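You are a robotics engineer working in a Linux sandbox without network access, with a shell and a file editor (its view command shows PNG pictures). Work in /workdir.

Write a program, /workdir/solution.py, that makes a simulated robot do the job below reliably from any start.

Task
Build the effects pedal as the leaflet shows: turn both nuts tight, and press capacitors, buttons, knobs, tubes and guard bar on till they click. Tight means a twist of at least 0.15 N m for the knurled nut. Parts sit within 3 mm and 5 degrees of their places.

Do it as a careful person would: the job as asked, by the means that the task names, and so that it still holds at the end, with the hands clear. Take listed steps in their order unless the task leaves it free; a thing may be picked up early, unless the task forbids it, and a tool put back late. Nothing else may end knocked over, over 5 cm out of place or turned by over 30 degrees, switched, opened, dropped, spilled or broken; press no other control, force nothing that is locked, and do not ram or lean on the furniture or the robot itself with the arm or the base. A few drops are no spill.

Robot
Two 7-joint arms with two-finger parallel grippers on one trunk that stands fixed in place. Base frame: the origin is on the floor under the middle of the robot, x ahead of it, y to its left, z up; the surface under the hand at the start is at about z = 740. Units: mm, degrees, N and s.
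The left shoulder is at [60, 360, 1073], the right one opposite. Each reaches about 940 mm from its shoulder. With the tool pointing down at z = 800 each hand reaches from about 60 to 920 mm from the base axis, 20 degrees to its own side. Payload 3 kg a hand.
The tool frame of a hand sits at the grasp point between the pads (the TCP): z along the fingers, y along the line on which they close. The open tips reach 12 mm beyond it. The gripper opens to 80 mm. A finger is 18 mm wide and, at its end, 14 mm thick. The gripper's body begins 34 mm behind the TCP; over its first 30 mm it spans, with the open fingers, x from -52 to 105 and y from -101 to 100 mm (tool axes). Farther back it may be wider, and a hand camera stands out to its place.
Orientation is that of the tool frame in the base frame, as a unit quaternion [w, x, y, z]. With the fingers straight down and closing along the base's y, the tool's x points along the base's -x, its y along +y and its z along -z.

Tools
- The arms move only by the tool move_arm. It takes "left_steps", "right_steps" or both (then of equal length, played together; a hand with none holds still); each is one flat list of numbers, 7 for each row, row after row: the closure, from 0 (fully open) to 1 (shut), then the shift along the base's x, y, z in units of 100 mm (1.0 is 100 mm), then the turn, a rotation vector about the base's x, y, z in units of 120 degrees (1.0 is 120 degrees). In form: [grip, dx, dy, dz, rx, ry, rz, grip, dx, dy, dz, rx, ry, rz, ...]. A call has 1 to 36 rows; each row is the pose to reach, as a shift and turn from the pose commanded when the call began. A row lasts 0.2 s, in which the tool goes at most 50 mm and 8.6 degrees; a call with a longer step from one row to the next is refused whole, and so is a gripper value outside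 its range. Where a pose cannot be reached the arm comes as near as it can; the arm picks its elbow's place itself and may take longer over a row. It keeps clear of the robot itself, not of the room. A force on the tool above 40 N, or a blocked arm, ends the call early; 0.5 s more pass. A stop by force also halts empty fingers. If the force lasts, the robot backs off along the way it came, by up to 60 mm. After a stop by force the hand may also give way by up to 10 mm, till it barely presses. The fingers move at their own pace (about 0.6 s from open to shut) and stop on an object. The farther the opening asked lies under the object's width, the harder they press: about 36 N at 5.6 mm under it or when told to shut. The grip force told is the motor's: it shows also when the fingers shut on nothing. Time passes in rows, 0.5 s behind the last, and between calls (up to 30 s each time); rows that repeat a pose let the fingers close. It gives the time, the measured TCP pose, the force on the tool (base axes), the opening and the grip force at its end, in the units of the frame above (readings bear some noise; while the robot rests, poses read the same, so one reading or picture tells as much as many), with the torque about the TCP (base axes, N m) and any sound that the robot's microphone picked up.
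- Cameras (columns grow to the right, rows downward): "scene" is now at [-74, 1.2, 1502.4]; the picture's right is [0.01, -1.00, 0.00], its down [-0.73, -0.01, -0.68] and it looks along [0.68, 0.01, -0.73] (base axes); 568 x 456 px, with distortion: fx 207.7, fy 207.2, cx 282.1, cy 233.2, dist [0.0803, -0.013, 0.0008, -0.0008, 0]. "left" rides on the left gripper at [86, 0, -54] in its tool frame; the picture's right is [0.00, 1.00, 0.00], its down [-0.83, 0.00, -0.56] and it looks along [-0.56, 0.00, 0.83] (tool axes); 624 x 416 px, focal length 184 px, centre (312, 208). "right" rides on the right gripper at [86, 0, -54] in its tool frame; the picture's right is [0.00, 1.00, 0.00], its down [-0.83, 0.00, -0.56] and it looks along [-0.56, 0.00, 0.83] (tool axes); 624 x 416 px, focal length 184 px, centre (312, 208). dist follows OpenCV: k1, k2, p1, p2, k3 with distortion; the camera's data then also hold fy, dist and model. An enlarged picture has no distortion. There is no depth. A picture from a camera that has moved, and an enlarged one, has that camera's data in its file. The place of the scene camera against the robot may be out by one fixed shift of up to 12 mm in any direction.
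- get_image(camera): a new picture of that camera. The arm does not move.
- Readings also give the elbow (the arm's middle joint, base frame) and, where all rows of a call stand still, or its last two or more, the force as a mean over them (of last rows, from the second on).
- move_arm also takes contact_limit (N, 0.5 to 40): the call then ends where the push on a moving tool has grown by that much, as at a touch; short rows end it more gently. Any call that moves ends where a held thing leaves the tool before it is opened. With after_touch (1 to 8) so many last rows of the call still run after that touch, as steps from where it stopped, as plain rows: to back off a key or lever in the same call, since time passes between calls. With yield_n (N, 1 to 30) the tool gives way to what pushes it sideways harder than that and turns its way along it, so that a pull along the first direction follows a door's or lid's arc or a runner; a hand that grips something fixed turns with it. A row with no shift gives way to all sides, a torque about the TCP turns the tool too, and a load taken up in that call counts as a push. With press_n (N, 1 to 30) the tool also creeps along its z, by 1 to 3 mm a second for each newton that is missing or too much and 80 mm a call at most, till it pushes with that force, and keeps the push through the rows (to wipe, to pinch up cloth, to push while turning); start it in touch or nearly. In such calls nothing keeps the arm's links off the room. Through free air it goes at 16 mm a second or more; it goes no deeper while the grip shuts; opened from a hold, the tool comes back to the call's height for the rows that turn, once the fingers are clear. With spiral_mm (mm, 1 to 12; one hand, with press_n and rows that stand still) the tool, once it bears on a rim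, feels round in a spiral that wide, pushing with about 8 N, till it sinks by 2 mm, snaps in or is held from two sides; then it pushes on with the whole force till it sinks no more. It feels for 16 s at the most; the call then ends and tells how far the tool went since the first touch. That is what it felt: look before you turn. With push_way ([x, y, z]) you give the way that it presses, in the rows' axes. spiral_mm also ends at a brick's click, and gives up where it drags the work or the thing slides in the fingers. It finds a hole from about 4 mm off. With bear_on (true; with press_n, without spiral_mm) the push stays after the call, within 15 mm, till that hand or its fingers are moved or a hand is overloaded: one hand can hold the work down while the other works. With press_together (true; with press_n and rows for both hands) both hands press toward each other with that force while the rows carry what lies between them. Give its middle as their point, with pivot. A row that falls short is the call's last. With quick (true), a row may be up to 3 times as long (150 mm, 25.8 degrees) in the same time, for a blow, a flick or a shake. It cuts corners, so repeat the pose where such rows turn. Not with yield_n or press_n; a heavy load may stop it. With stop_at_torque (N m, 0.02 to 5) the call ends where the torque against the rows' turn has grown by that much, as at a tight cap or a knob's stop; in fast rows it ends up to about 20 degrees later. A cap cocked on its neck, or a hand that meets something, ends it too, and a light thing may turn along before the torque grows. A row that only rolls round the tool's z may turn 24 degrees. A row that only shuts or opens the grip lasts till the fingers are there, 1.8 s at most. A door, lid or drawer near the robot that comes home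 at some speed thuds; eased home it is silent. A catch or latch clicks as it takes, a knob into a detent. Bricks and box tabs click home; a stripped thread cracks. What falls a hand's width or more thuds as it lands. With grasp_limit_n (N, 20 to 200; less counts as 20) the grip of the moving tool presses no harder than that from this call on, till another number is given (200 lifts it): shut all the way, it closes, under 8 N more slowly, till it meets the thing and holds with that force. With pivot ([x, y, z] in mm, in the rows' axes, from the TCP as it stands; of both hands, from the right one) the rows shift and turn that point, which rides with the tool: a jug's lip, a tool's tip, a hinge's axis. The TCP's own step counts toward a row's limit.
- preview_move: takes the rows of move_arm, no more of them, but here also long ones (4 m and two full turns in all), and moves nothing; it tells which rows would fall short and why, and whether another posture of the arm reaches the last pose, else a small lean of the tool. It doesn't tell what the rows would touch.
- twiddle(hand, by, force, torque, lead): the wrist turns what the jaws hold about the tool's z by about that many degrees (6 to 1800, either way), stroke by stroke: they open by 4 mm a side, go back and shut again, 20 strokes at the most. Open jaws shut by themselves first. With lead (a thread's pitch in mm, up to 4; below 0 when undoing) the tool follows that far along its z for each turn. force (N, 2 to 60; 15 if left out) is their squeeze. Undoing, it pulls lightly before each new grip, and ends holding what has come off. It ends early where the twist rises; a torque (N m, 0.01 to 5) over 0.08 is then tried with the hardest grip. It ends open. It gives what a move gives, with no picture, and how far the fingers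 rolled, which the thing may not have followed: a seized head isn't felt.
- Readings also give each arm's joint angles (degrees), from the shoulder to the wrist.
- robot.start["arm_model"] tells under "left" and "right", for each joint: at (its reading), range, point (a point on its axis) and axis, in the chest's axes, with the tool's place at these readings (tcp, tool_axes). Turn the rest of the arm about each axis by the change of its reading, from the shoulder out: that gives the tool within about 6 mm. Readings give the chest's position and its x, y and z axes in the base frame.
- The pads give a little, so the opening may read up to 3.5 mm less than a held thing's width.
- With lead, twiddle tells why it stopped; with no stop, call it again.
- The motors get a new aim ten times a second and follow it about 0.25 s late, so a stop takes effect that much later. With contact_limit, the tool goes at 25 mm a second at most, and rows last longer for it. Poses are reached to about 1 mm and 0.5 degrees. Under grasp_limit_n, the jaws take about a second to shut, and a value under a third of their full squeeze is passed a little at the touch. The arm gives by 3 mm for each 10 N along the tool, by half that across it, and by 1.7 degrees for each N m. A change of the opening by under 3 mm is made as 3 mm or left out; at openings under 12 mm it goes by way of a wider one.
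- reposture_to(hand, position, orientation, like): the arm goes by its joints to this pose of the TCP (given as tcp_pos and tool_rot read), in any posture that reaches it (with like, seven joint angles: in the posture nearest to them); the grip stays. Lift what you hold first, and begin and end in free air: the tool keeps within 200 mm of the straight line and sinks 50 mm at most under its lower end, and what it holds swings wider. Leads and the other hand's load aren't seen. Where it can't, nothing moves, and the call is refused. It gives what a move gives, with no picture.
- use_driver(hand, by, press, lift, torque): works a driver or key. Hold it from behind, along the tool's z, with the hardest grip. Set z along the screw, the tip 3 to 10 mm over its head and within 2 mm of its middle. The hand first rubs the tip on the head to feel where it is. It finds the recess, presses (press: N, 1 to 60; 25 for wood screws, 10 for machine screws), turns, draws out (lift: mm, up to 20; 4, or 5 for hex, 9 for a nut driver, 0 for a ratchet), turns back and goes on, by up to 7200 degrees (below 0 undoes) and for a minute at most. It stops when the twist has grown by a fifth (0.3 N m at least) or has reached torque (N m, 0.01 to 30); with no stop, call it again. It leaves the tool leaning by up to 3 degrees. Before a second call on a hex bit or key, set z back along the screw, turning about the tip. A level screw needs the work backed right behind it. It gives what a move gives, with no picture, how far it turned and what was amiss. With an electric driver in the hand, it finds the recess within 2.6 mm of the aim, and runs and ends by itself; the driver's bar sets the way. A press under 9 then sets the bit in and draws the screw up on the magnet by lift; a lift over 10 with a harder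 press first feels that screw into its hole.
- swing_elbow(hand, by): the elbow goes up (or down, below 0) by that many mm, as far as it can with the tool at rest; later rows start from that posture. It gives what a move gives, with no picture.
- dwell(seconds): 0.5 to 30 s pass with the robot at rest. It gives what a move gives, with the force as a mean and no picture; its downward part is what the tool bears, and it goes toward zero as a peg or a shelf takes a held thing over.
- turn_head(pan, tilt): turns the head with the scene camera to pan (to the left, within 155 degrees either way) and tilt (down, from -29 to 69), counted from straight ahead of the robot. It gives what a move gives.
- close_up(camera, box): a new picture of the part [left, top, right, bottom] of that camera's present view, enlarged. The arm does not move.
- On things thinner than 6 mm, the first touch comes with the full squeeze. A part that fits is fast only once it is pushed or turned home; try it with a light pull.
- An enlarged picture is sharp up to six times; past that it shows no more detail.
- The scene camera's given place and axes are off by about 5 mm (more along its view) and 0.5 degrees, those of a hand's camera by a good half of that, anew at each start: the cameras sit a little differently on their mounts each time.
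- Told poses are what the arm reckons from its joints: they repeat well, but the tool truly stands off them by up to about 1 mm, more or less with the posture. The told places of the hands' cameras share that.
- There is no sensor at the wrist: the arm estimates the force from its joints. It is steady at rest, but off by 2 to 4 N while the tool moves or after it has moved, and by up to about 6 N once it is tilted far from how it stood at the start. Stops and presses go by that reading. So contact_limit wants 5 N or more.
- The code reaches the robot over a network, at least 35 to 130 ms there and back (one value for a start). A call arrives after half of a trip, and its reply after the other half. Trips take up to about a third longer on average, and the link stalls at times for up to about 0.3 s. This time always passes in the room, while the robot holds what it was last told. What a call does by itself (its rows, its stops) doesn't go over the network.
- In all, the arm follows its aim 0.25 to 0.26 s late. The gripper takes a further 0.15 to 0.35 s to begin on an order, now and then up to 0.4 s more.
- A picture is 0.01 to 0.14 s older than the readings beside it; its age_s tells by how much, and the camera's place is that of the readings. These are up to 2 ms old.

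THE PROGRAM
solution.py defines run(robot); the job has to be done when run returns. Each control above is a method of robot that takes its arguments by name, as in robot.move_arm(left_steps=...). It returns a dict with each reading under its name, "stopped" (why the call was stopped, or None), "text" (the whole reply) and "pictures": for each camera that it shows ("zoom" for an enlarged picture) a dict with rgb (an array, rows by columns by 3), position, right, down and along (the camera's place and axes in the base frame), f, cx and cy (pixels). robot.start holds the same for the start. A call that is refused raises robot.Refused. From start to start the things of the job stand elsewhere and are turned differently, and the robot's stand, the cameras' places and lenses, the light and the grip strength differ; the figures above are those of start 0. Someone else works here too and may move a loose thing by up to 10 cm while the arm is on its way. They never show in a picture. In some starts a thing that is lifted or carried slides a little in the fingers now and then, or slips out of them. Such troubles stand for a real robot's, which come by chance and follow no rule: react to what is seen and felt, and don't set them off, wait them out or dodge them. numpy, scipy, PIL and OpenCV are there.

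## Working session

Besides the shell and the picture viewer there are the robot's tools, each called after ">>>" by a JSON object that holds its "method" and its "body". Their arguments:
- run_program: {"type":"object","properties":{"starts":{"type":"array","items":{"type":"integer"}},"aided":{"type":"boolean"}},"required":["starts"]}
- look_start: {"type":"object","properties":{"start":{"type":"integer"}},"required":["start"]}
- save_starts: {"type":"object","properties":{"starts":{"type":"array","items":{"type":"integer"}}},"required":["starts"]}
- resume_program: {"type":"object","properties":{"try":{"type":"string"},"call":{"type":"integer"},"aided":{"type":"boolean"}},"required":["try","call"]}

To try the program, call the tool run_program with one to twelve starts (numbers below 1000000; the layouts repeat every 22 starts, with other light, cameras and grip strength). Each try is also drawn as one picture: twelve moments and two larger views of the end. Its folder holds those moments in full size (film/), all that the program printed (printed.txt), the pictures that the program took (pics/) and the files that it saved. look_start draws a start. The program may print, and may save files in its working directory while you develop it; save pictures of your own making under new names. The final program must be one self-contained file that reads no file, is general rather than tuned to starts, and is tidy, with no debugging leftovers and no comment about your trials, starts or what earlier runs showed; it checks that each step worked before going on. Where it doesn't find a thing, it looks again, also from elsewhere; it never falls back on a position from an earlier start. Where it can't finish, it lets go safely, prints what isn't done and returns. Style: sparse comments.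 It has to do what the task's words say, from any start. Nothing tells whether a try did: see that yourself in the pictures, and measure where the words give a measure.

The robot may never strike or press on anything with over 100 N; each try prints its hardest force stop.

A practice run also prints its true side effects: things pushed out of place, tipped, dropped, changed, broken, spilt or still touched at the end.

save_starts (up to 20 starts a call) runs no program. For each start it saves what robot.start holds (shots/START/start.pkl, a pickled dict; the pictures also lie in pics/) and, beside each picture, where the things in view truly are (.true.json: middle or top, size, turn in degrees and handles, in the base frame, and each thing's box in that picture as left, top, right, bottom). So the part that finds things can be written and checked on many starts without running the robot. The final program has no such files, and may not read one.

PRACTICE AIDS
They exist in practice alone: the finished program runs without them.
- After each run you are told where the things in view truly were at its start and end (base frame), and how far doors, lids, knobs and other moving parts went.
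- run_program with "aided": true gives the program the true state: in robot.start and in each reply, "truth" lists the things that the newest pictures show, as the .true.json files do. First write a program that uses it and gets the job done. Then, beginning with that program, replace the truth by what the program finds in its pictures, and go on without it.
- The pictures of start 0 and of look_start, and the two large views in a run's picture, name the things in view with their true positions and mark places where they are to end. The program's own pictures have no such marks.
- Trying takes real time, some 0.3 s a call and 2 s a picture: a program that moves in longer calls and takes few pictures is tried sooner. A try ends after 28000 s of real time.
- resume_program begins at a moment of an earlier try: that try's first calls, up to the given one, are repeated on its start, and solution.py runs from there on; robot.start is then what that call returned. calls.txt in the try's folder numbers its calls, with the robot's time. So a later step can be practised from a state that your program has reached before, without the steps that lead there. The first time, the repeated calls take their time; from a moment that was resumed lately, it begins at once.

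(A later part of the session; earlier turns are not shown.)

```bash
cd /workdir && cat src/70_job.py
```

```text
# ---------------------------------------------------------------- handling parts


class Handler(Watcher):
    """Picks parts up, passes them from hand to hand and puts them down."""

    def lower(self, arm, goal, way):
        """Goes gently along a way to the goal; gives how far short of it a touch stopped the hand."""
        arm.move(goal, step=3, contact_limit=7)
        return float((goal.p - arm.pose.p) @ way)

    def take(self, arm, thing, grasp):
        opening = arm.opening
        width = arm.grip(0)
        if not grasp.least < width < grasp.width + 3:
            if width < 3:
                self.bench.mistakes.append((thing.kind, thing.pose.p))
            arm.grip(opening)
            raise Lost(f"the fingers shut at {width:.0f} mm on the {thing.kind.name}")
        arm.load, arm.grasp, arm.balks = thing, grasp, 0
        arm.in_hand = aligned(thing.kind, arm.pose.inv @ thing.pose, grasp.hold.inv)
        arm.in_hand.p[1] -= (arm.in_hand @ grasp.hold.p)[1]

    def let_go(self, arm, gap):
        thing, arm.load = arm.load, None
        thing.pose = arm.pose @ arm.in_hand
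        self.bench.things.append(thing)
        arm.grip(arm.grasp.width + (4 if arm.grasp.in_holes else gap))

    def pick(self, thing, reach):
        arm, up = reach.arm, reach.grasp.way_out(reach.tool)
        arm.opening = reach.opening
        self.go(arm, reach.tool.shifted(HOVER * up))
        before, shown = thing.pose, self.landmark(thing)
        hidden_share = self.bench.screened(shown.points, arm.pose @ EYE, [thing, shown])
        there = hidden_share > 0.3 or self.update(thing, [arm.look(shown.points, 10)], 6)
        if not there or norm(before.gap(thing.pose)[:3]) > 7 or norm(before.gap(thing.pose)[3:]) > 12:
            if thing.setbacks < 2:
                raise Trouble(f"the {thing.kind.name} seems to have moved")
            thing.pose = before
        tool = thing.pose @ before.inv @ reach.tool
        clear = min(HOVER - 5, thing.bounds[1][2] - (tool @ finger_points(0))[:, 2].min() + 4)
        arm.move(tool.shifted(HOVER * up), step=10)
        arm.approach(tool.shifted((10 if reach.grasp.in_holes else clear) * up), -up)
        short = self.lower(arm, tool, -up)
        log('pick', thing.kind.name, arm.name, 'short', short, arm.pose.gap(tool))  #DEV
        if short > 3:
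            arm.failures.append(reach.tool)
            raise Lost(f"the fingers met something beside the {thing.kind.name}")
        self.take(arm, thing, reach.grasp)
        self.bench.things.remove(thing)
        arm.origin, up = arm.pose @ arm.in_hand, up if shown is thing else Z
        arm.move(arm.pose.shifted(10 * up), step=5)
        arm.move(tool.shifted(HOVER * up), step=12)

    def put_down(self, arm, pose):
        thing = arm.load
        self.go(arm, pose.shifted(HOVER * Z) @ arm.in_hand.inv)
        self.sight_load(arm)
        tool = pose @ arm.in_hand.inv
        arm.approach(tool.shifted(12 * Z))
        self.lower(arm, tool.shifted(-0.8 * Z), -Z)
        self.let_go(arm, 8)
        if arm.grasp.tipped is not None and self.landmark(thing) is thing:
            thing.pose = at_rest(thing.kind, thing.pose, self.bench)
        thing.inspected = False
        arm.move(arm.pose.shifted(HOVER * arm.grasp.way_out(arm.pose)), step=12)

    def set_aside(self, arm, onward=None):
        """Puts the load down on a free spot, or else back where it came from. The bar rather goes into its stand."""
        bench, thing, grasp = self.bench, arm.load, arm.grasp
        back = arm.origin and best_reach(bench, [(arm, grasp, 0)], alike(thing.kind, arm.origin), [4], [thing])
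        spot = back if back and thing.kind is BAR and back.pose.axis[2] > 0.9 else None
        spot = spot or onward and putting(bench, arm, grasp, thing, onward) or putting(bench, arm, grasp, thing) or back
        if not spot:
            raise Trouble(f"there is no place for the {thing.kind.name}")
        self.put_down(arm, spot.pose)

    def put_straight_down(self, arm):
        """The last resort for a load that can't be taken anywhere."""
        name = arm.load.kind.name
        self.lower(arm, Pose((*arm.pose.p[:2], self.bench.level), arm.pose.R), -Z)
        self.let_go(arm, 8)
        arm.move(arm.pose.shifted(HOVER * arm.grasp.way_out(arm.pose)), step=12)
        raise Lost(f"the {name} had to be put down where it was")

    def carry(self, thing, onward=None, bench=None):
        """Moves a part to a better place, if there is a way to; tells whether there was."""
        reach = fetching(self.bench, self.arms, thing)
        spot = reach and putting(bench or self.bench, reach.arm, reach.grasp, thing, None if upset(thing) else onward)
        log('CARRY', thing.kind.name, reach and (reach.arm.name, round(float(reach.cost), 1), reach.opening, round(angle(reach.tool.axis, -Z))), 'to', spot and spot.pose.p)  #DEV
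        if spot:
            self.pick(thing, reach)
            self.put_down(reach.arm, spot.pose)
            thing.carried = True
        return bool(spot)

    def hand_over(self, giver, grasp):
        """The giver holds the part out aslant, beside the pedal, and the other hand takes it by its top."""
        taker, thing = self.rig.other(giver), giver.load
        y = self.base.pose.p[1]
        centre = vec(590, y - 150 * np.sign(y), self.bench.level + 140)
        yaw = 0 if thing.kind is BAR else 90 * giver.side
        wanted = Pose(centre, turn(X, 45 * giver.side) @ downward(yaw)) @ grasp.hold.inv
        self.go(giver, min((wanted @ Pose(R=turn(Z, a)) @ giver.grasp.hold for a in (0, 180)), key=lambda t: t.axis[2]))
        self.sight_load(giver)
        thing.pose = aligned(thing.kind, giver.pose @ giver.in_hand, wanted)
        out, depth = thing.pose.axis, 18 if thing.kind is BAR else thing.kind.half
        taker.opening = grasp.width + 14
        self.travel(taker, (thing.pose @ grasp.hold).shifted((depth + 72) * out))
        try:
            taker.move((thing.pose @ grasp.hold).shifted((depth + 22) * out), step=15)
            picture = taker.look(thing.points, 8)
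            model = BAR if thing.kind is BAR else thing.kind.untoned
            fit = Fit(model, thing.pose, [picture], (1.5, 1.5, 1.5, 1, 1, 1), (3, 2, 1.2, 0.8, 0.5))
            log('handover', picture.id, fit.quality, fit.seen, thing.pose.gap(fit.pose), true_of(thing.kind.name, fit.pose.p))  #DEV
            if fit.quality > 0.35:
                thing.pose = aligned(thing.kind, fit.pose, thing.pose)
            tool = thing.pose @ grasp.hold
            taker.approach(tool.shifted((depth + 3) * out), -out)
            self.lower(taker, tool, -out)
            taker.move(tool)
            self.take(taker, thing, grasp)
        except Trouble:
            taker.move(taker.pose.shifted(70 * out), step=15)
            raise
        giver.load = None
        taker.origin = next((stood(stand) for stand in self.bench.of(STAND) if thing.kind is BAR), None)
        giver.grip(giver.grasp.width + 36)
        giver.move(giver.pose.shifted(-70 * giver.pose.axis - 15 * out), step=20)
        self.park(giver)
        return taker

    def free_hands(self):
        """Lifts the hands clear, and puts down what they hold."""
        for arm in self.arms:
            if room(self.bench, arm.pose, arm.width) < 10:
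                way = arm.grasp.way_out(arm.pose) if arm.grasp else rise(arm.pose)
                arm.move(arm.pose.shifted(HOVER * way), step=10)
        for arm in self.arms:
            if arm.load:
                arm.balks += 1
                if arm.balks > 2:
                    self.put_straight_down(arm)
                self.set_aside(arm)


# ---------------------------------------------------------------- fitting parts

PRESS = 35
ON_FLATS = 21.9  # the opening under which the pads lie on a nut's flats


class Fitter(Handler):
    """Takes a held part into its seat and makes it fast."""

    def planner(self, thing):
        seats = [self.place(seat) for seat in self.seats if seat.kind is thing.kind and not seat.thing]
        return Planner(self.bench, self.arms, thing, seats)

    @property
    def clicked(self):
        return "snap" in self.rig.heard or "click" in self.rig.heard

    def peek(self, arm, tool, target):
        """A pose near the tool's from which the camera looks down past the load onto the target."""
        back = -unit(tool.R[:, 0] * vec(1, 1, 0))
        P, options = target + grid((-30, 0, 30), (-30, 0, 30), [0]), []
        for shift, height in grid((0, 30, 60, 90, 120, 150), (30, 60, 90, 130)):
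            pose = tool.shifted(shift * back + height * Z)
            eye = pose @ EYE
            load = pose @ arm.in_hand
            cost = (arm.strain(pose) + angle(eye - target, Z) / 10 + norm(pose.p - tool.p) / 50
                    + 10 * hidden(load.inv @ P, load.inv @ eye, arm.load.kind.solids, -3).mean()
                    + 10 * np.mean((P - eye) @ back < -0.15 * (eye[2] - target[2])))
            options.append((cost + 20 * ramp(self.leeway(arm, pose), 12, 4), pose))
        return min(options, key=lambda option: option[0])[1]

    def line_up(self, arm):
        """Brings the load just over a seat; gives that seat and how the part is turned in it."""
        kind = arm.load.kind
        reach = self.planner(arm.load).seating(arm, arm.grasp)
        if not reach:
            raise Trouble(f"the {arm.name} hand can't bring the {kind.name} to its place")
        seat = min((s for s in self.seats if s.kind is kind and not s.thing), key=lambda s: norm(self.place(s).p - reach.pose.p))
        attitude = self.place(seat).inv @ reach.pose

        def over():
            return (self.place(seat) @ attitude).shifted((seat.entry + 12) * Z) @ arm.in_hand.inv

        self.go(arm, self.peek(arm, over(), self.place(seat).p))
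        pictures = [self.look_at_pedal(arm)]
        if not self.sight_pedal(pictures):
            raise Lost("the pedal is not where it was")
        self.sight_load(arm)
        self.travel(arm, over())
        self.sight_load(arm)
        if kind is not COVER:
            pictures.append(self.look_at_pedal(arm))
            if not self.sight_pedal(pictures, 0):
                raise Lost("the pedal is not where it was")
        host = self.member(seat.host)
        fit = self.sight_member(host, pictures, (0.5, 0.5, 0.05, 0.02, 0.02, 0.3))
        if fit.quality > 0.5:
            host.pose = fit.pose
        return seat, attitude

    def enter(self, arm, seat, place):
        """Lowers the load into its seat. Where it lands on a rim, lifts it and tries the likeliest place that is left."""
        places, height, play, landings = level_shifts(4, 0.2), seat.entry + 1.5, seat.play, []
        off = ((places + seat.bias * unit(arm.pose.R[:, 0] * vec(1, 1, 0))) ** 2).sum(1)
        prior = np.exp(-off / (2 * 0.75 ** 2)) + 0.04 * np.exp(-off / (2 * 1.8 ** 2))
        catch = ramp(np.linalg.norm(places[:, None] - places, axis=2), seat.catch, 0.45 * seat.catch)
        for _ in range(round(16 / seat.catch)):
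            odds = prior * np.prod([1 - 0.9 * catch[k] for k, level in landings if level >= play], 0)
            tool = place @ arm.in_hand.inv
            aim = tool.shifted(places[(catch @ odds).argmax()])
            arm.approach(aim.shifted(height * Z))
            self.rig.heard = ""
            self.lower(arm, aim.shifted(-3 * Z), -Z)
            miss = arm.pose.p - tool.p
            log('lower', seat.kind.name, miss, self.clicked, 'aim', (aim.p - tool.p)[:2])  #DEV
            if self.clicked or miss[2] < play:
                return miss[2] > -2.7 or self.clicked
            landings.append((np.linalg.norm((places - miss)[:, :2], axis=1).argmin(), miss[2]))
            height = min(miss[2], seat.entry) + 1.5
            arm.move(arm.pose.shifted(4 * Z), step=4)
            if seat.kind is BAR:  # it rolls at each touch, and only the rim tells how low it hangs
                play = max(play, min(miss[2] - 3, 11))
                arm.move(tool.shifted((seat.entry + 12) * Z), step=8)
                self.sight_load(arm)
        return False

    def press(self, arm, bottom):
        """Pushes straight down in steps, then rocks a little, till it clicks or the hand is down at the bottom."""
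        start = aim = arm.pose.p
        sways = [0 * X] * 3 + [2 * way for way in (X, -X, Y, -Y)]
        for _ in range(24):
            if self.clicked or not sways or arm.pose.p[2] < bottom:
                break
            lacking = PRESS - arm.force[2]
            step = 0.8 * (start + sways[0] - arm.pose.p)
            step[2] = -np.clip(0.7 * lacking, -3, 3)
            if lacking < 3:
                sways.pop(0)
            reply = arm.play([arm.pose.shifted(step)] * 2)
            aim = arm.pose.p if reply["stopped"] else aim + step
            log('pressed', arm.force, arm.pose.p - start, 'aim', aim - start, self.clicked)  #DEV
        if aim is not start:
            arm.move(arm.pose.shifted(arm.pose.p - aim), step=6)

    def insert(self, arm, seat, place):
        """Takes the load into its seat, and presses on it if it is to click; tells whether it went in."""
        entered = self.enter(arm, seat, place)
        if entered and seat.snaps:
            self.press(arm, (place @ arm.in_hand.inv).p[2] - 3)
        return entered

    def take_back_nut(self, arm):
        """A nut that slides down its stem and meets no thread is upside down, which pictures don't tell."""
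        nut = arm.load
        arm.move(arm.pose.shifted(HOVER * Z), step=6)
        self.set_aside(arm)
        nut.pose, nut.felt = flipped(nut.pose), True
        raise Trouble("the nut was upside down")

    def seat_load(self, arm):
        """Brings the load into a seat and lets go of it; gives that seat."""
        thing = arm.load
        for _ in range(2):
            seat, attitude = self.line_up(arm)
            try:
                inserted = self.insert(arm, seat, self.place(seat) @ attitude)
            except Lost as slip:
                thing.pose = (self.place(seat) @ attitude).shifted(0.6 * seat.entry * Z)
                self.bench.things.append(thing)
                raise Trouble(str(slip)) from slip
            if inserted and thing.kind is NUT and (arm.pose @ arm.in_hand).p[2] < self.place(seat).p[2] + 3:
                self.take_back_nut(arm)
            if inserted:
                self.let_go(arm, 10 if thing.kind is NUT else 4.4)
                thing.pose, thing.fixed, seat.thing = self.place(seat) @ attitude, True, thing
                return seat
            log('RETRY')  #DEV
            arm.move(arm.pose.shifted((seat.entry + 10) * Z), step=6)
        raise Trouble(f"the {thing.kind.name} does not go into its place")

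    def run_down(self, arm, p, step):
        """One stroke on the nut under the hand, with a light grip; tells whether the nut stopped and the pads rode up on it."""
        opening, stopped = arm.opening, False
        arm.roll(p + 1.8 * Z, 130)
        widths = [arm.grip(0, squeeze=20)]
        for off in range(130 - step, -131, -step):
            arm.roll(p + (1.8 - (130 - off) / 360) * Z, off)
            widths.append(arm.width)
            if stopped := widths[-1] > min(widths) + 0.7:
                break
        arm.grip(opening)
        log('nut stroke', widths, arm.pose.p - p, DEV['nut'](self, arm, p, step))  #DEV
        return stopped

    def wring(self, arm, p):
        """Turns the stopped nut with the full grip till its flats force the pads apart; tells whether it came to that.
        The squeeze times the width of a flat is more than the twist that is asked for."""
        opening, on_flats, tight = arm.opening, 0, False
        arm.roll(p + 2 * Z, 50)
        arm.grip(0)
        widths = [arm.width]  #DEV
        for _ in range(18):
            on_flats += arm.width < ON_FLATS
            if tight := on_flats > 6 or on_flats > 1 and arm.width > ON_FLATS:
                break
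            arm.play([(arm.pose @ Pose(R=turn(Z, 5))).shifted(-0.25 * Z)] * 2)
            widths.append(arm.width)  #DEV
        log('F', arm.force)  #DEV
        arm.grip(opening)
        log('nut stroke HARD', widths, arm.pose.p - p, DEV['nut'](self, arm, p, 5))  #DEV
        return tight

    def tighten(self, arm, p):
        return any(self.run_down(arm, p, step) for step in [260] * 8 + [26] * 4) and self.wring(arm, p)

    def press_home(self, arm, tool):
        """Presses a part that stands in its seat with the shut fingertips; tells whether it clicked."""
        self.rig.heard = ""
        self.lower(arm, tool.shifted(-5 * Z), -Z)
        self.press(arm, tool.p[2] - 5)
        log('PRESS HOME', arm.pose.p - tool.p, self.clicked)  #DEV
        return self.clicked

    def shown_at(self, thing, arm, sides):
        """The pose in which pictures show a part that has just been let go, or None if it is not about its seat."""
        pictures = [self.look_at_pedal(arm)]
        if not self.sight_pedal(pictures):
            self.relocate_pedal()
        for aside in (0, *sides):
            if aside:
                side = bearing(pictures[0].camera.p - thing.pose.p) + aside
                pictures.append(self.view(self.outline, 190, 4, [side], self.pedal))
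                self.sight_pedal(pictures)
            fit = self.sight_member(thing, pictures, (0.7, 0.7, 4, 2, 2, 2))
            if fit.quality > 0.45:
                return fit.pose
        return None

    def check(self, arm, seat, fast):
        """Lifts the hand off a part, and judges it by its looks and by whether it felt fast."""
        thing, seat.done = seat.thing, seat.snaps and fast
        arm.move(arm.pose.shifted((HOVER + 20) * arm.grasp.way_out(arm.pose)), step=12)
        DEV['tag'] = 'done'  #DEV
        shown = self.shown_at(thing, arm, () if seat.done else (70, -70))
        off = shown and thing.pose.gap(shown)
        there = norm(off[:3]) < 2.5 and norm(off[3:]) < 3 if shown else thing.kind is NUT
        seat.done = seat.done or there and (fast or seat.snaps and seat.tries > 0 and off[2] < 1)
        seat.tries += 1
        log('DONE' if seat.done else 'NOT DONE', thing.kind.name, true_of(thing.kind.name, thing.pose.p), 't', DEV['t'])  #DEV
        if seat.done and not seat.snaps and thing.kind is not NUT:
            thing.pose = shown
        upright = shown and norm(off[:2]) < 2.5 and norm(off[3:]) < 6
        started = seat.snaps and seat.tries < 2 and (upright or not shown) or thing.kind is NUT and (upright or fast)
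        if not seat.done and not started:
            thing.pose, thing.fixed, seat.thing, seat.tries = shown or thing.pose, False, None, 0
            raise Trouble(f"the {thing.kind.name} does not sit in its place")

    def mount(self, arm):
        seat = self.seat_load(arm)
        fast = self.clicked or not seat.snaps
        if seat.kind is NUT:
            fast = self.tighten(arm, vec(*arm.pose.p[:2], (seat.thing.pose @ seating_grasps(NUT)[0].hold).p[2]))
        self.check(arm, seat, fast)

    def finish(self, seat):
        """Goes back to a part that is in its seat but not yet fast."""
        thing = seat.thing
        grasps = (seating_grasps if seat.kind is NUT else pressing_grasps)(seat.kind)
        reach = best_reach(self.bench, [(arm, grasp, grasp.cost) for arm in self.arms for grasp in grasps],
                           alike(seat.kind, thing.pose), own=thing)
        if not reach:
            raise Trouble(f"no hand gets at the {seat.kind.name}")
        arm, hold = reach.arm, thing.pose.inv @ reach.tool
        arm.grasp, arm.opening = reach.grasp, reach.opening
        self.go(arm, reach.tool.shifted(HOVER * Z))
        if not self.sight_pedal([self.look_at_pedal(arm)]):
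            raise Lost("the pedal is not where it was")
        tool = thing.pose @ hold
        arm.approach(tool.shifted((seat.entry + 3) * Z))
        if seat.kind is NUT:
            fast = self.lower(arm, tool.shifted(1.5 * Z), -Z) < 3 and self.tighten(arm, tool.p)
        else:
            fast = self.press_home(arm, tool)
        self.check(arm, seat, fast)


# ---------------------------------------------------------------- the job


class Job(Fitter):
    """Works through the leaflet, and gets over what comes between."""

    def __init__(self, robot):
        super().__init__(robot)
        self.current, self.misses = None, Counter()

    def loose(self, kind):
        return [thing for thing in self.bench.of(kind) if not thing.fixed]

    def on_pedal(self, thing):
        return bool((abs(self.base.pose.inv @ thing.pose.p)[:2] < BASE.deck.hi[:2]).all())

    def advance(self, kind):
        """Takes one part of a kind a stage further, if one is left: to its seat, or to where it can be taken for it."""
        seats = [seat for seat in self.seats if seat.kind is kind and not seat.done]
        started = next((seat for seat in seats if seat.thing), None)
        if started and started.tries > 3:
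            raise Stuck(f"the {kind.name} does not become fast")
        if started:
            self.finish(started)
        elif seats:
            self.bring(kind)
        return bool(seats)

    def bring(self, kind):
        if not self.loose(kind):
            self.misses[kind] += 1
            raise (Lost if self.misses[kind] < 3 else Stuck)(f"no {kind.name} is to be found")
        thing = self.current = min(self.loose(kind), key=lambda t: t.setbacks - t.score - t.inspected / 2 - 3 * self.on_pedal(t))
        planner = self.planner(thing)
        if not thing.inspected:
            self.inspect(thing)
        reach = planner.pick(thing.pose)
        log('PLAN', kind.name, thing.pose.p, reach and (reach.arm.name, round(float(reach.cost), 1), reach.opening), 't', DEV['t'])  #DEV
        awkward = not reach or reach.cost > AWKWARD and not thing.carried and kind is not BAR
        if awkward and self.carry(thing, planner.pick):
            return
        if not reach:
            return self.make_room(thing)
        arm, lying = reach.arm, planner.lying(thing.pose)
        self.pick(thing, reach)
        if lying:
            arm = self.hand_over(arm, planner.taking(self.rig.other(arm))[0])
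        if planner.seating(arm, arm.grasp):
            self.mount(arm)
        else:
            self.set_aside(arm, planner.pick)

    def make_room(self, thing):
        """Moves away a neighbour that keeps the hands from a part."""
        def gap(other):
            return other.distance(thing.points).min()

        def in_the_way(others):
            return fetching(self.bench.with_things(t for t in self.bench.things if t not in others), self.arms, thing)

        near = [t for t in self.bench.things if t is not thing and not t.fixed and gap(t) < 100]
        if near and in_the_way(near):
            berth = self.bench.with_things([*self.bench.things, obstacle(Post(40, (-10, 10)), Pose(thing.pose.p), 42)])
            for other in sorted(near, key=lambda t: (not in_the_way([t]), t.kind.big, gap(t))):
                self.current = other
                self.inspect(other)
                if self.carry(other, bench=berth):
                    return
        self.current = thing
        raise Trouble(f"there is no way to take the {thing.kind.name}")

    def grown(self, thing):
        """The bench with the pedal as it will be when it is the part's turn, and a little nearer to the part."""
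        things = [t for t in self.bench.things if t not in self.pedal and (t.fixed or t.kind.round or t.kind is BAR)]
        hosts = {BASE: self.base.pose.shifted(4 * unit((thing.pose.p - self.base.pose.p) * vec(1, 1, 0)))}
        things.append(Thing(BASE, hosts[BASE]))
        for seat in self.seats[:max(k for k, s in enumerate(self.seats) if s.kind is thing.kind)]:
            hosts[seat.kind] = hosts[seat.host] @ seat.place
            things.append(Thing(seat.kind, hosts[seat.kind]))
        return self.bench.with_things(things)

    def endangered(self, thing):
        """Whether a small part lies so close to the pedal that the hands couldn't get at it later."""
        if not thing.kind.round or thing.fixed or self.base.distance(thing.points).min() > 100:
            return False
        reach = fetching(self.grown(thing), self.arms, thing)
        return not reach or reach.cost > 12

    def clear_around(self):
        """Moves away one endangered part; tells whether there was one."""
        for thing in [t for t in self.bench.things if not t.cleared and t.setbacks < 2]:
            thing.cleared = not self.endangered(thing)
            if not thing.cleared:
                log('CLEAR', thing.kind.name, thing.pose.p)  #DEV
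                self.current = thing
                self.inspect(thing)
                grown = self.grown(thing)
                self.carry(thing, bench=grown.with_things({*grown.things, *self.bench.things}))
                thing.cleared = True
                return True
        return False

    def persist(self, step, kind, tries):
        """Repeats a step while it finds work. After a trouble frees the hands, and looks round if things have moved."""
        stale = None
        for _ in range(tries):
            self.current = None
            try:
                self.free_hands()
                if stale:
                    self.survey(stale)
                    stale = None
                if not step():
                    return True
            except Trouble as trouble:
                print(f"Setback: {trouble}.")
                log('TROUBLE', trouble)  #DEV
                DEV['troubles'] = DEV.get('troubles', 0) + 1  #DEV
                if DEV['troubles'] > 9 and step != self.withdraw: raise Stuck('too many troubles')  #DEV
                if isinstance(trouble, Lost):
                    stale = self.current.kind if self.current else stale or kind
                if self.current:
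                    self.current.setbacks, self.current.inspected = self.current.setbacks + 1, False
            except (AttributeError, TypeError, ValueError, IndexError, KeyError, NameError, StopIteration, cv2.error):  #DEV
                log('BUG', __import__('traceback').format_exc())  #DEV
        return False

    def work(self):
        if not self.persist(self.set_up, None, 3):
            raise Stuck("the pedal's base is not to be found")
        dump_bench(self)  #DEV
        for kind, count in Counter(seat.kind for seat in self.seats).items():
            if kind in (BOARD, COVER):
                self.persist(self.clear_around, kind, 10)
            if not self.persist(lambda: self.advance(kind), kind, 6 + 7 * count):
                raise Stuck(f"the {kind.name} could not be fitted")

    def withdraw(self):
        for arm in self.arms:
            self.park(arm)


def run(robot):
    job = Job(robot)
    DEV['job'] = job  #DEV
    try:
        job.work()
    except Stuck as reason:
        print(f"Stopped: {reason}.")
    job.persist(job.withdraw, None, 6)
    missing = [seat.kind.name for seat in job.seats if not seat.done]
    print("Not done: " + ", ".join(missing) if missing else "The pedal is built.")
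```

```bash
cd /workdir && cat src/65_watch.py src/60_moves.py
```

```text
# ---------------------------------------------------------------- keeping track

# Places for the hands to look from: ahead of the pedal, to its side, above it, and their yaw.
STATIONS = ((-65, 170, 310, 0), (90, 230, 260, 0), (-150, 60, 290, -20), (20, 330, 280, -50))


class Watcher(Mover):
    """Keeps the picture of the bench up to date."""

    def __init__(self, robot):
        super().__init__(robot)
        self.seats = leaflet_steps()
        self.base = None

    @property
    def pedal(self):
        return [self.base] + [seat.thing for seat in self.seats if seat.thing]

    @property
    def outline(self):
        return np.concatenate([thing.points for thing in self.pedal])

    def member(self, kind):
        return next(thing for thing in self.pedal if thing.kind is kind)

    def place(self, seat):
        return self.member(seat.host).pose @ seat.place

    def pedal_model(self, shown=None):
        """The whole pedal in the frame of its base; with the edges of just one part, if that is given."""
        members = [(thing, self.base.pose.inv @ thing.pose) for thing in self.pedal]
        return Model([Placed(solid, pose) for thing, pose in members for solid in thing.kind.opaque],
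                     lambda eye: [moved(np.concatenate(thing.kind.edges(pose.inv @ eye)), pose)
                                  for thing, pose in members if shown in (None, thing)])

    def move_pedal(self, pose):
        for thing in self.pedal[1:]:
            thing.pose = pose @ (self.base.pose.inv @ thing.pose)
        self.base.pose = pose

    def look_at_pedal(self, arm):
        picture = arm.look(self.outline, 4)
        if arm.load:
            picture.blinds.append((arm.pose @ arm.in_hand, arm.load.kind.solids))
        return picture

    def sight_pedal(self, pictures, radius=6):
        """Takes the pedal's place from pictures; tells whether they show it."""
        model, step, swivel = self.pedal_model(), 2 if radius < 20 else 4, min(radius, 42)
        pose = Pose((*self.base.pose.p[:2], self.bench.level), turn(Z, bearing(self.base.pose.R[:, 0])))
        poses = [pose.nudged(vec(0, 0, 0, 0, 0, yaw)) for yaw in np.arange(-swivel, swivel + 1, 1.5 * step)]
        starts = [pose, sweep(model, poses, pictures, level_shifts(radius, step), step)[0]]
        fit = max((Fit(model, start, pictures, (4, 4, 0.3, 0.1, 0.1, 3), (1.5 * step, 2, 1.2, 0.8, 0.6)) for start in starts),
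                  key=lambda f: f.quality)
        log('pedal', [p.id for p in pictures], fit.quality, fit.seen, self.base.pose.gap(fit.pose), 'z', fit.pose.p[2] - self.bench.level)  #DEV
        if fit.quality > 0.4:
            self.move_pedal(fit.pose)
        return fit.quality > 0.4 or radius < 18 and self.sight_pedal(pictures, 18)

    def relocate_pedal(self):
        for sides, radius in ((None, 18), (None, 130), ([90, 270], 130)):
            if self.sight_pedal([self.view(self.outline, 200 + radius, radius, sides, self.pedal)], radius):
                return
        raise Trouble("the pedal is nowhere to be seen")

    def sight_member(self, thing, pictures, spread):
        """Where one part of the pedal shows, given the place of the rest."""
        model, relative = self.pedal_model(thing), self.base.pose.inv @ thing.pose
        own = Model([Placed(solid, relative.inv) for solid in model.opaque],
                    lambda eye: [moved(e, relative.inv) for e in model.edges(relative @ eye)], chrome=thing.kind.chrome)
        fit = Fit(own, thing.pose, pictures, spread, (2.5, 1.5, 0.9, 0.6) if spread[2] > 1 else (1.2, 0.8, 0.6))
        log('member', thing.kind.name, fit.quality, fit.seen, thing.pose.gap(fit.pose))  #DEV
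        return fit

    def sight_load(self, arm):
        """Takes the load's place between the pads from a picture; it may have slid down or swung."""
        kind, tool = arm.load.kind, arm.pose
        if kind is BAR and abs(arm.in_hand.R[0, 1]) > 0.9 and abs(arm.in_hand.R[2, 2]) > 0.6:
            return self.sight_collar(arm)
        model, expected = kind.untoned if kind.size < 75 else kind, tool @ arm.in_hand
        picture = arm.look(expected @ kind.points, 8)

        def fitted(pose, swivel):
            spread = (3, 3, 3, 4, 4, 4) if kind.big else (1, 0.4, 1, 0.3, swivel, 0.3)
            spread = (1, 0.1, 1, 3, 2, 0.3) if kind is BAR else spread
            return Fit(model, tool.inv @ pose, [picture], spread, (2, 1.2, 0.8, 0.5), held=True)

        fit = fitted(expected, 0.5)
        log('load', picture.id, kind.name, fit.quality, fit.seen, arm.in_hand.gap(aligned(kind, fit.pose, arm.in_hand)), true_of(kind.name, (tool @ fit.pose).p))  #DEV
        if fit.quality < 0.75:
            turns, pivot = [turn(tool.R[:, 1], a) for a in (0, -6, 6, -12, 12, -20, 20, -30, 30)], tool.p
            if kind is BAR:
                turns += [turn(np.cross(expected.R[:, 0], tool.R[:, 1]), a) for a in range(-39, 40, 3)]
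                pivot = expected @ (arm.in_hand.inv.p * vec(0, 1, 1))
            swung = [Pose(pivot, R) @ Pose(-pivot) @ expected for R in turns]
            slides = grid(np.arange(0, 10, 1.2), (-1.5, 0, 1.5)) @ vec(-rise(tool), np.cross(rise(tool), tool.R[:, 1]))
            starts = sweep(model, swung, [picture], slides, 1.6)[:len(swung) // 3]
            slid = max((fitted(pose, 2) for pose in starts), key=lambda f: f.quality)
            if slid.quality > max(fit.quality + 0.2, 0.55 if kind is BAR else 0.7):
                fit = slid
                log('SLID', fit.quality, fit.seen, arm.in_hand.gap(aligned(kind, fit.pose, arm.in_hand)), true_of(kind.name, (tool @ fit.pose).p))  #DEV
        if fit.quality > 0.55:
            arm.in_hand = aligned(kind, fit.pose, arm.in_hand)

    def sight_collar(self, arm):
        """The bar hangs end-on to the camera; the collar of its near leg shows how far it has rolled and slid."""
        pose = arm.pose @ arm.in_hand
        eye = pose.inv @ (arm.pose @ EYE)
        centre, ring = vec(0, 58 * np.sign(eye[1]), -29), rim(1, 0, ANY, n=48)[:, 0]
        ring = ring[~hidden(centre + 4.9 * ring, eye, BAR.solids[:3], 0)]
        shifts = grid(np.arange(-10, 10.1, 0.25), np.arange(-6, 6.1, 0.25), [0])
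        picture = arm.look(pose @ centre, 25)

        def grey(r):
            uv = picture.project(pose @ (centre + shifts[:, None] + r * ring))
            return picture.sample(uv, picture.greyness)[..., 0].mean(1) / 100

        merit = (grey(4.4) + grey(5.1)) / 2 - (2 * grey(3.2) + grey(6.3)) / 3
        across, along, _ = shifts[merit.argmax()]
        log('collar', picture.id, merit.max(), across, along, true_of('guard bar', pose @ (-9 * Z)))  #DEV
        if merit.max() > 0.33:
            arm.in_hand = arm.in_hand @ Pose((0, along, 19), turn(Y, -np.degrees(across / 48))) @ Pose(-19 * Z)

    def set_camera(self, arm):
        """Learns how the camera sits on the hand from where it shows the open pads."""
        picture = arm.look(arm.pose @ grid((-9, 9), (-55, 55), (-7, 12)), 4)
        picture.blinds, model, steps = (), pad_model(arm.width), np.arange(-8, 8.1, 1.25)
        start = sweep(model, [picture.tool], [picture], grid(steps, steps, steps), 1.25)[0]
        fit = Fit(model, start, [picture], (4, 4, 4, 0.2, 0.2, 0.2), (1.5, 1, 0.6, 0.5))
        log('pads', arm.name, fit.quality, picture.tool.gap(fit.pose))  #DEV
        if fit.quality > 0.75:
            arm.mount.pose = fit.pose.inv @ picture.camera
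        return fit.quality > 0.75

    def level_camera(self, arm):
        """Turns the camera about the pads till the base lies level; gives the base's pose."""
        tools = [Pose(self.base.pose.p + vec(-back, arm.side * aside, 200) - R @ EYE, R)
                 for back, aside, lean, yaw in grid((55, 90, 130), (0, 50), (0, -15), (0, -25, -50))
                 for R in [turn(Z, yaw * arm.side) @ turn(Y, lean) @ DOWN]]
        tools.sort(key=lambda tool: arm.strain(tool) + angle(tool @ EYE - self.base.pose.p, Z) / 10)
        for tool in tools[:9:4]:
            self.go(arm, tool)
            if self.set_camera(arm):
                break
        picture = arm.look(self.base.points, 18)
        start = locate(BASE, self.base.pose.p, [picture], self.bench, 20).pose
        fit = Fit(BASE, start, [picture], (5, 5, 5, 1.5, 1.5, 2), (4, 3, 2, 1.2, 0.8, 0.6))
        if fit.quality < 0.4:
            raise Lost("the base is not where it seemed to be")
        tool = picture.tool.p
        level = Pose(tool, swing(fit.pose.axis, Z)) @ Pose(-tool)
        arm.mount.pose = picture.tool.inv @ level @ picture.camera
        log('level', arm.name, fit.quality, (level @ fit.pose).p, rotvec(level.R))  #DEV
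        return level @ fit.pose

    def find_base(self):
        for x, y in ((480, 200), (620, 180), (380, 260), (560, 330)):
            found = []
            for arm in self.arms:
                self.travel(arm, Pose((x, arm.side * y, self.bench.level + 330), downward(0)))
            for arm in self.arms:
                picture = arm.look(grid((x - 110, x + 360), (-220, 220), [self.bench.level]))
                if not arm.mount.cast.any():
                    arm.mount.cast = mat_tint(picture, self.bench.cells[::6, ::6].reshape(-1, 3))
                found += View([picture], self.bench).sightings(BASE, 4)
            log('find', [(round(t.score, 2), t.pose.p.round()) for t in found])  #DEV
            if found and best(found).score > 0.4:
                return best(found)
        raise Trouble("the pedal's base is nowhere to be seen")

    def set_up(self):
        """Finds the pedal's base, learns the cameras from it, and maps the bench around it."""
        self.base = self.find_base()
        self.bench.things = [self.base]
        poses = [self.level_camera(arm) for arm in self.arms]
        self.base.pose = poses[0].toward(poses[1], 0.5)
        self.bench = bench = Bench(self.base.pose.p.copy())
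        bench.things, tiles, wide = [self.base], [], []
        for arm, pictures in self.overview(*STATIONS[0]):
            tiles.append(pictures)
            wide.append(arm.look(arm.pose @ grid([0], (-900, 900), [0])))
            arm.mount.cast = mat_tint(wide[-1], bench.middle + grid(range(-130, 131, 10), range(-250, 251, 10), [0]))
        bench.things.append(find_leaflet(bench, wide))
        find_mat(bench, [View(pictures, bench, 0) for pictures in tiles])
        views = [View(pictures, bench) for pictures in tiles]
        wanted = {STAND: 1} | Counter(seat.kind for seat in self.seats if seat.kind is not BAR)
        take_stock(bench, views, wanted)
        bench.things += find_holders(bench, views)
        self.search(wanted, wanted, STATIONS[1:])

    def overview(self, ahead, aside, height, yaw):
        """Each arm with its pictures of its half of the bench."""
        x, y, z = middle = self.bench.middle
        for arm in self.arms:
            tool = Pose((np.clip(x + ahead, 330, 780), y + arm.side * aside, z + height), downward(yaw * arm.side))
            if np.isfinite(arm.strain(tool)):
                arm.opening = 80
                self.go(arm, tool)
                yield arm, [arm.look(middle + grid(xs, arm.side * vec(*ys), [0]))
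                            for xs in ((-240, -5), (-35, 215)) for ys in ((-60, 180), (150, 400))]

    def rounds(self, stations):
        """Views of the bench from one place after another; in between, views on and around the pedal."""
        for k, station in enumerate(stations):
            yield [View(pictures, self.bench) for _, pictures in self.overview(*station)]
            for side in (180, 90, 270, 0) if k == 1 else ():
                pictures = [self.view(self.outline, 210, 45, [side], self.pedal)]
                top = [thing for thing in self.pedal if thing.kind.deck][-1]
                yield [View(pictures, self.bench), View(pictures, self.bench, on=top)]

    def search(self, wanted, needed, stations):
        """Looks for the wanted things till those of the needed kinds are all found."""
        rounds = self.rounds(stations)
        log('stock', *[f'{t.kind.name[:5]} {t.score:.2f} {t.pose.p.round()}' for t in self.bench.things if not t.fixed])  #DEV
        while any(sum(thing.sure for thing in self.bench.of(kind)) < wanted[kind] for kind in needed):
            views = next(rounds, None)
            if views is None:
                return self.bench.mistakes.clear()
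            take_stock(self.bench, views, wanted)
            log('stock', *[f'{t.kind.name[:5]} {t.score:.2f} {t.pose.p.round()}' for t in self.bench.things if not t.fixed])  #DEV

    def survey(self, needed):
        """Finds the pedal and the loose parts afresh, above all those of one kind."""
        self.relocate_pedal()
        wanted = {STAND: 1} | Counter(seat.kind for seat in self.seats)
        doubted = [Thing(BAR, bar.pose, SURE) for bar in self.bench.of(BAR) if not bar.fixed and needed is not BAR]
        self.bench.things = [thing for thing in self.bench.things if thing.fixed] + doubted
        self.search(wanted, [needed], STATIONS)

    def landmark(self, thing):
        """What shows best where a thing is: for the bar its stand, as long as it is in there."""
        stands = self.bench.of(STAND) if thing.kind is BAR and thing.pose.axis[2] > 0.9 else []
        return next((stand for stand in stands if norm(stood(stand).p - thing.pose.p) < 12), thing)

    def blinded(self, picture, own):
        """The picture, less what other things hide."""
        picture.blinds = [*picture.blinds, *((t.pose, t.kind.opaque) for t in self.bench.things
                                             if t.kind.big and t not in own and t.kind.edges)]
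        return picture

    def update(self, thing, pictures, radius=8):
        """Takes a thing's place from close pictures; tells whether they show it."""
        shown = self.landmark(thing)
        pictures = [self.blinded(picture, [thing, shown]) for picture in pictures]
        seen = refine(shown, pictures, self.bench, radius)
        log('see', thing.kind.name, [p.id for p in pictures], seen.score, seen.pose.p, shown.pose.gap(aligned(seen.kind, seen.pose, shown.pose)), 'tilt', angle(seen.pose.axis, Z), true_of(thing.kind.name, seen.pose.p))  #DEV
        rivals = (BUTTON, CREAM_KNOB) if thing.kind is NUT and not thing.inspected else ()
        if seen.score < FAINT or any(refine(Thing(kind, seen.pose), pictures, self.bench).score > max(seen.score, 0.68)
                                     for kind in rivals):
            return False
        shown.pose = aligned(shown.kind, seen.pose, shown.pose)
        if shown is not thing:
            thing.pose = aligned(BAR, stood(shown), thing.pose)
        return True

    def inspect(self, thing):
        """Makes sure of a thing from close by: where it lies, which end is its top, and what lies next to it."""
        kind, bench = thing.kind, self.bench
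        own = [thing, self.landmark(thing)]
        distance, thing.inspected = 130 + 0.9 * kind.size, False

        def telling(angles):
            return [bearing(s * thing.pose.axis) + 90 * (kind is TUBE) + a for s in SIDES for a in angles]

        def see(pictures, radius):
            if not self.update(thing, pictures, radius):
                bench.mistakes.append((kind, thing.pose.p))
                raise Lost(f"the {kind.name} is not where it was seen")
            thing.pose, clarity = right_way_round(thing, pictures)
            log('marks', clarity, thing.pose.axis)  #DEV
            return clarity > 0.5

        lying = kind.round and kind is not NUT and abs(thing.pose.axis[2]) < 0.6
        pictures = [self.view(thing.points, distance, 14 if kind.big else 32, telling((-25, 25)) if lying else None, own)]
        clear = see(pictures, 10)
        tilted = not lies_flat(thing, bench, 8 if kind.big else 3)
        if not clear or (tilted or kind is BAR) and own[1] is thing:
            first = bearing(pictures[0].camera.p - thing.pose.p)
            sides = [first - 80, first + 80] if clear else [a for a in telling((-30, 0, 30)) if abs(wrap(a - first)) > 40]
            pictures.append(self.view(thing.points, distance, 25, sides, own))
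            see(pictures, 8)
        for other in bench.things:
            if other not in own and not other.fixed and other.kind is not BAR and other.distance(thing.points).min() < 45:
                fit = Fit(other.kind, other.pose, pictures[:1], (2, 2, 0.5, 2, 2, 3), (2.5, 1.5, 1))
                if fit.quality > 0.55 and fit.seen > 0.4:
                    other.pose = fit.pose
        thing.inspected = True


# ---------------------------------------------------------------- getting about

TABLE = 740


class Mover:
    """Takes the hands through free air."""

    def __init__(self, robot):
        self.rig = Rig(robot)
        self.arms = self.rig.arms
        self.bench = Bench(vec(600, 0, TABLE + TRAY))

    def leeway(self, arm, tool):
        """By how much the hand and its load would be clear of the bench and the other hand."""
        bench, other = self.bench, self.rig.other(arm)
        opening = arm.width if arm.load else arm.opening
        P = tool @ np.vstack([BODY, finger_points(round(opening))])
        least = room(bench, tool, opening, [arm.load])
        if arm.load:
            load = tool @ arm.in_hand @ arm.load.kind.points
            least = min(least, bench.over_floor(load).min(), bench.clearance(load, [arm.load]).min())
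            P = np.vstack([P, load])
        if norm(other.pose.p - tool.p) < 420:
            P = other.pose.inv @ P
            least = min(least, *(solid.distance(P).min() - 10 for solid in hand_solids(other.width) + wrist_solids()))
        return least

    def routes(self, arm, goal):
        start, level = arm.pose, self.bench.level
        yield [goal]
        for back in (0, 70, 150):
            for height in (0, 120, 170, 240):
                top = max(start.p[2], goal.p[2], level + height)
                a, b = (Pose((*pose.p[:2], top), pose.R) for pose in (start, goal))
                yield [a, b, goal] if not back else [a, a.shifted(-back * X), b.shifted(-back * X), b, goal]
                if back:
                    yield [a, arm.between(a, b, [0.5])[0].shifted(back * (X if a.p[0] + b.p[0] < 800 else -X)), b, goal]

    def route(self, arm, goal):
        enough = min(14, self.leeway(arm, arm.pose) - 0.5, self.leeway(arm, goal) - 0.5)
        best = -np.inf, None
        for stops in self.routes(arm, goal):
            least, path = np.inf, arm.path(stops, 14)
            for pose in path:
                ends = min(norm(pose.p - arm.pose.p), norm(pose.p - goal.p))
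                least = min(least, self.leeway(arm, pose) - max(enough, min(ends / 5, 14)),
                            (arm.slack(pose) + 5) / 5, (520 - arm.slack(pose)) / 5)
                if least <= best[0]:
                    break
            best = max(best, (least, stops), key=lambda option: option[0])
            if least >= 0:
                break
        if best[0] < 0: log('tight route', best[0], enough)  #DEV
        return best[1]

    def reached(self, arm, goal):
        if arm.move(*self.route(arm, goal), step=32 if arm.load else 45):
            return True
        if "force" in (self.rig.state["stopped"] or ""):
            raise Lost(f"the {arm.name} hand met something on its way")
        return norm(arm.pose.p - goal.p) < 30 and arm.move(goal, step=20)

    def free_fingers(self, arm):
        """Lifts an empty hand, its fingers still, till they have room to open or shut."""
        opening, arm.opening = arm.opening, arm.width
        poses = [arm.pose.shifted(height * rise(arm.pose)) for height in range(0, 100, 15)]
        pose = next((pose for pose in poses if finger_room(self.bench, pose) > 3), poses[0])
        if pose is not poses[0]:
            arm.move(pose, step=15)
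        arm.opening = opening

    def travel(self, arm, goal):
        if not arm.load and abs(arm.opening - arm.width) > 3:
            self.free_fingers(arm)
        if self.reached(arm, goal):
            return
        if abs(arm.wound) > 150:
            arm.move(arm.pose @ Pose(R=turn(Z, 25 * np.sign(arm.wound))))
        if arm.twisted:
            self.park(arm)
        if self.reached(arm, goal):
            return
        arm.failures.append(goal)
        raise Trouble(f"the {arm.name} arm did not get to its place")

    def park(self, arm):
        if not arm.parked:
            goal = Pose((550, arm.side * 560, self.bench.level + 220), downward(0))
            arm.move(*self.route(arm, goal))
            if arm.twisted and norm(arm.pose.p - goal.p) < 150:
                arm.untwist()
                arm.move(goal)
            arm.parked = norm(arm.pose.p - goal.p) < 50

    def go(self, arm, goal):
        self.park(self.rig.other(arm))
        self.travel(arm, goal)

    def vantage(self, points, distance, sides=None, own=(), arms=None):
        """An arm and a pose from which its camera sees the points well; from one of some sides, if they are given."""
        centre, options = points.mean(0), []
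        for arm in arms or self.arms:
            for side in range(0, 360, 20):
                off = min((abs(wrap(side - wanted)) for wanted in sides), default=0) if sides else 0
                for slope, scale in grid((42, 55, 70), (1, 1.25, 1.6)):
                    eye = centre + scale * distance * turn(heading(side - 90), slope) @ heading(side)
                    for lean in (0, 15):
                        R = turn(heading(side + 90), lean) @ downward(side + 180)
                        tool = Pose(eye - R @ EYE, R)
                        cost = (arm.strain(tool) + off / 12 + 4 * (scale - 1) + abs(slope - (45 if sides else 58)) / 14
                                + 1.5 * arm.parked + norm(tool.p - arm.pose.p) / 400 + lean / 15)
                        options.append((cost, arm, tool, eye))
        best = np.inf, None, None
        for cost, arm, tool, eye in sorted(options, key=lambda option: option[0]):
            if cost >= best[0]:
                break
            if not arm.load and finger_room(self.bench, tool) > 12:
                cost += 12 * self.bench.screened(points, eye, own) + 2 * arm.dread(tool)
                best = min(best, (cost, arm, tool), key=lambda option: option[0])
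        if not best[1]:
            raise Trouble("no place to look from")
        return best[1:]

    def view(self, points, distance, margin, sides=None, own=(), arms=None):
        arm, tool = self.vantage(points, distance, sides, own, arms)
        arm.opening = 80
        self.go(arm, tool)
        return arm.look(points, margin)
```

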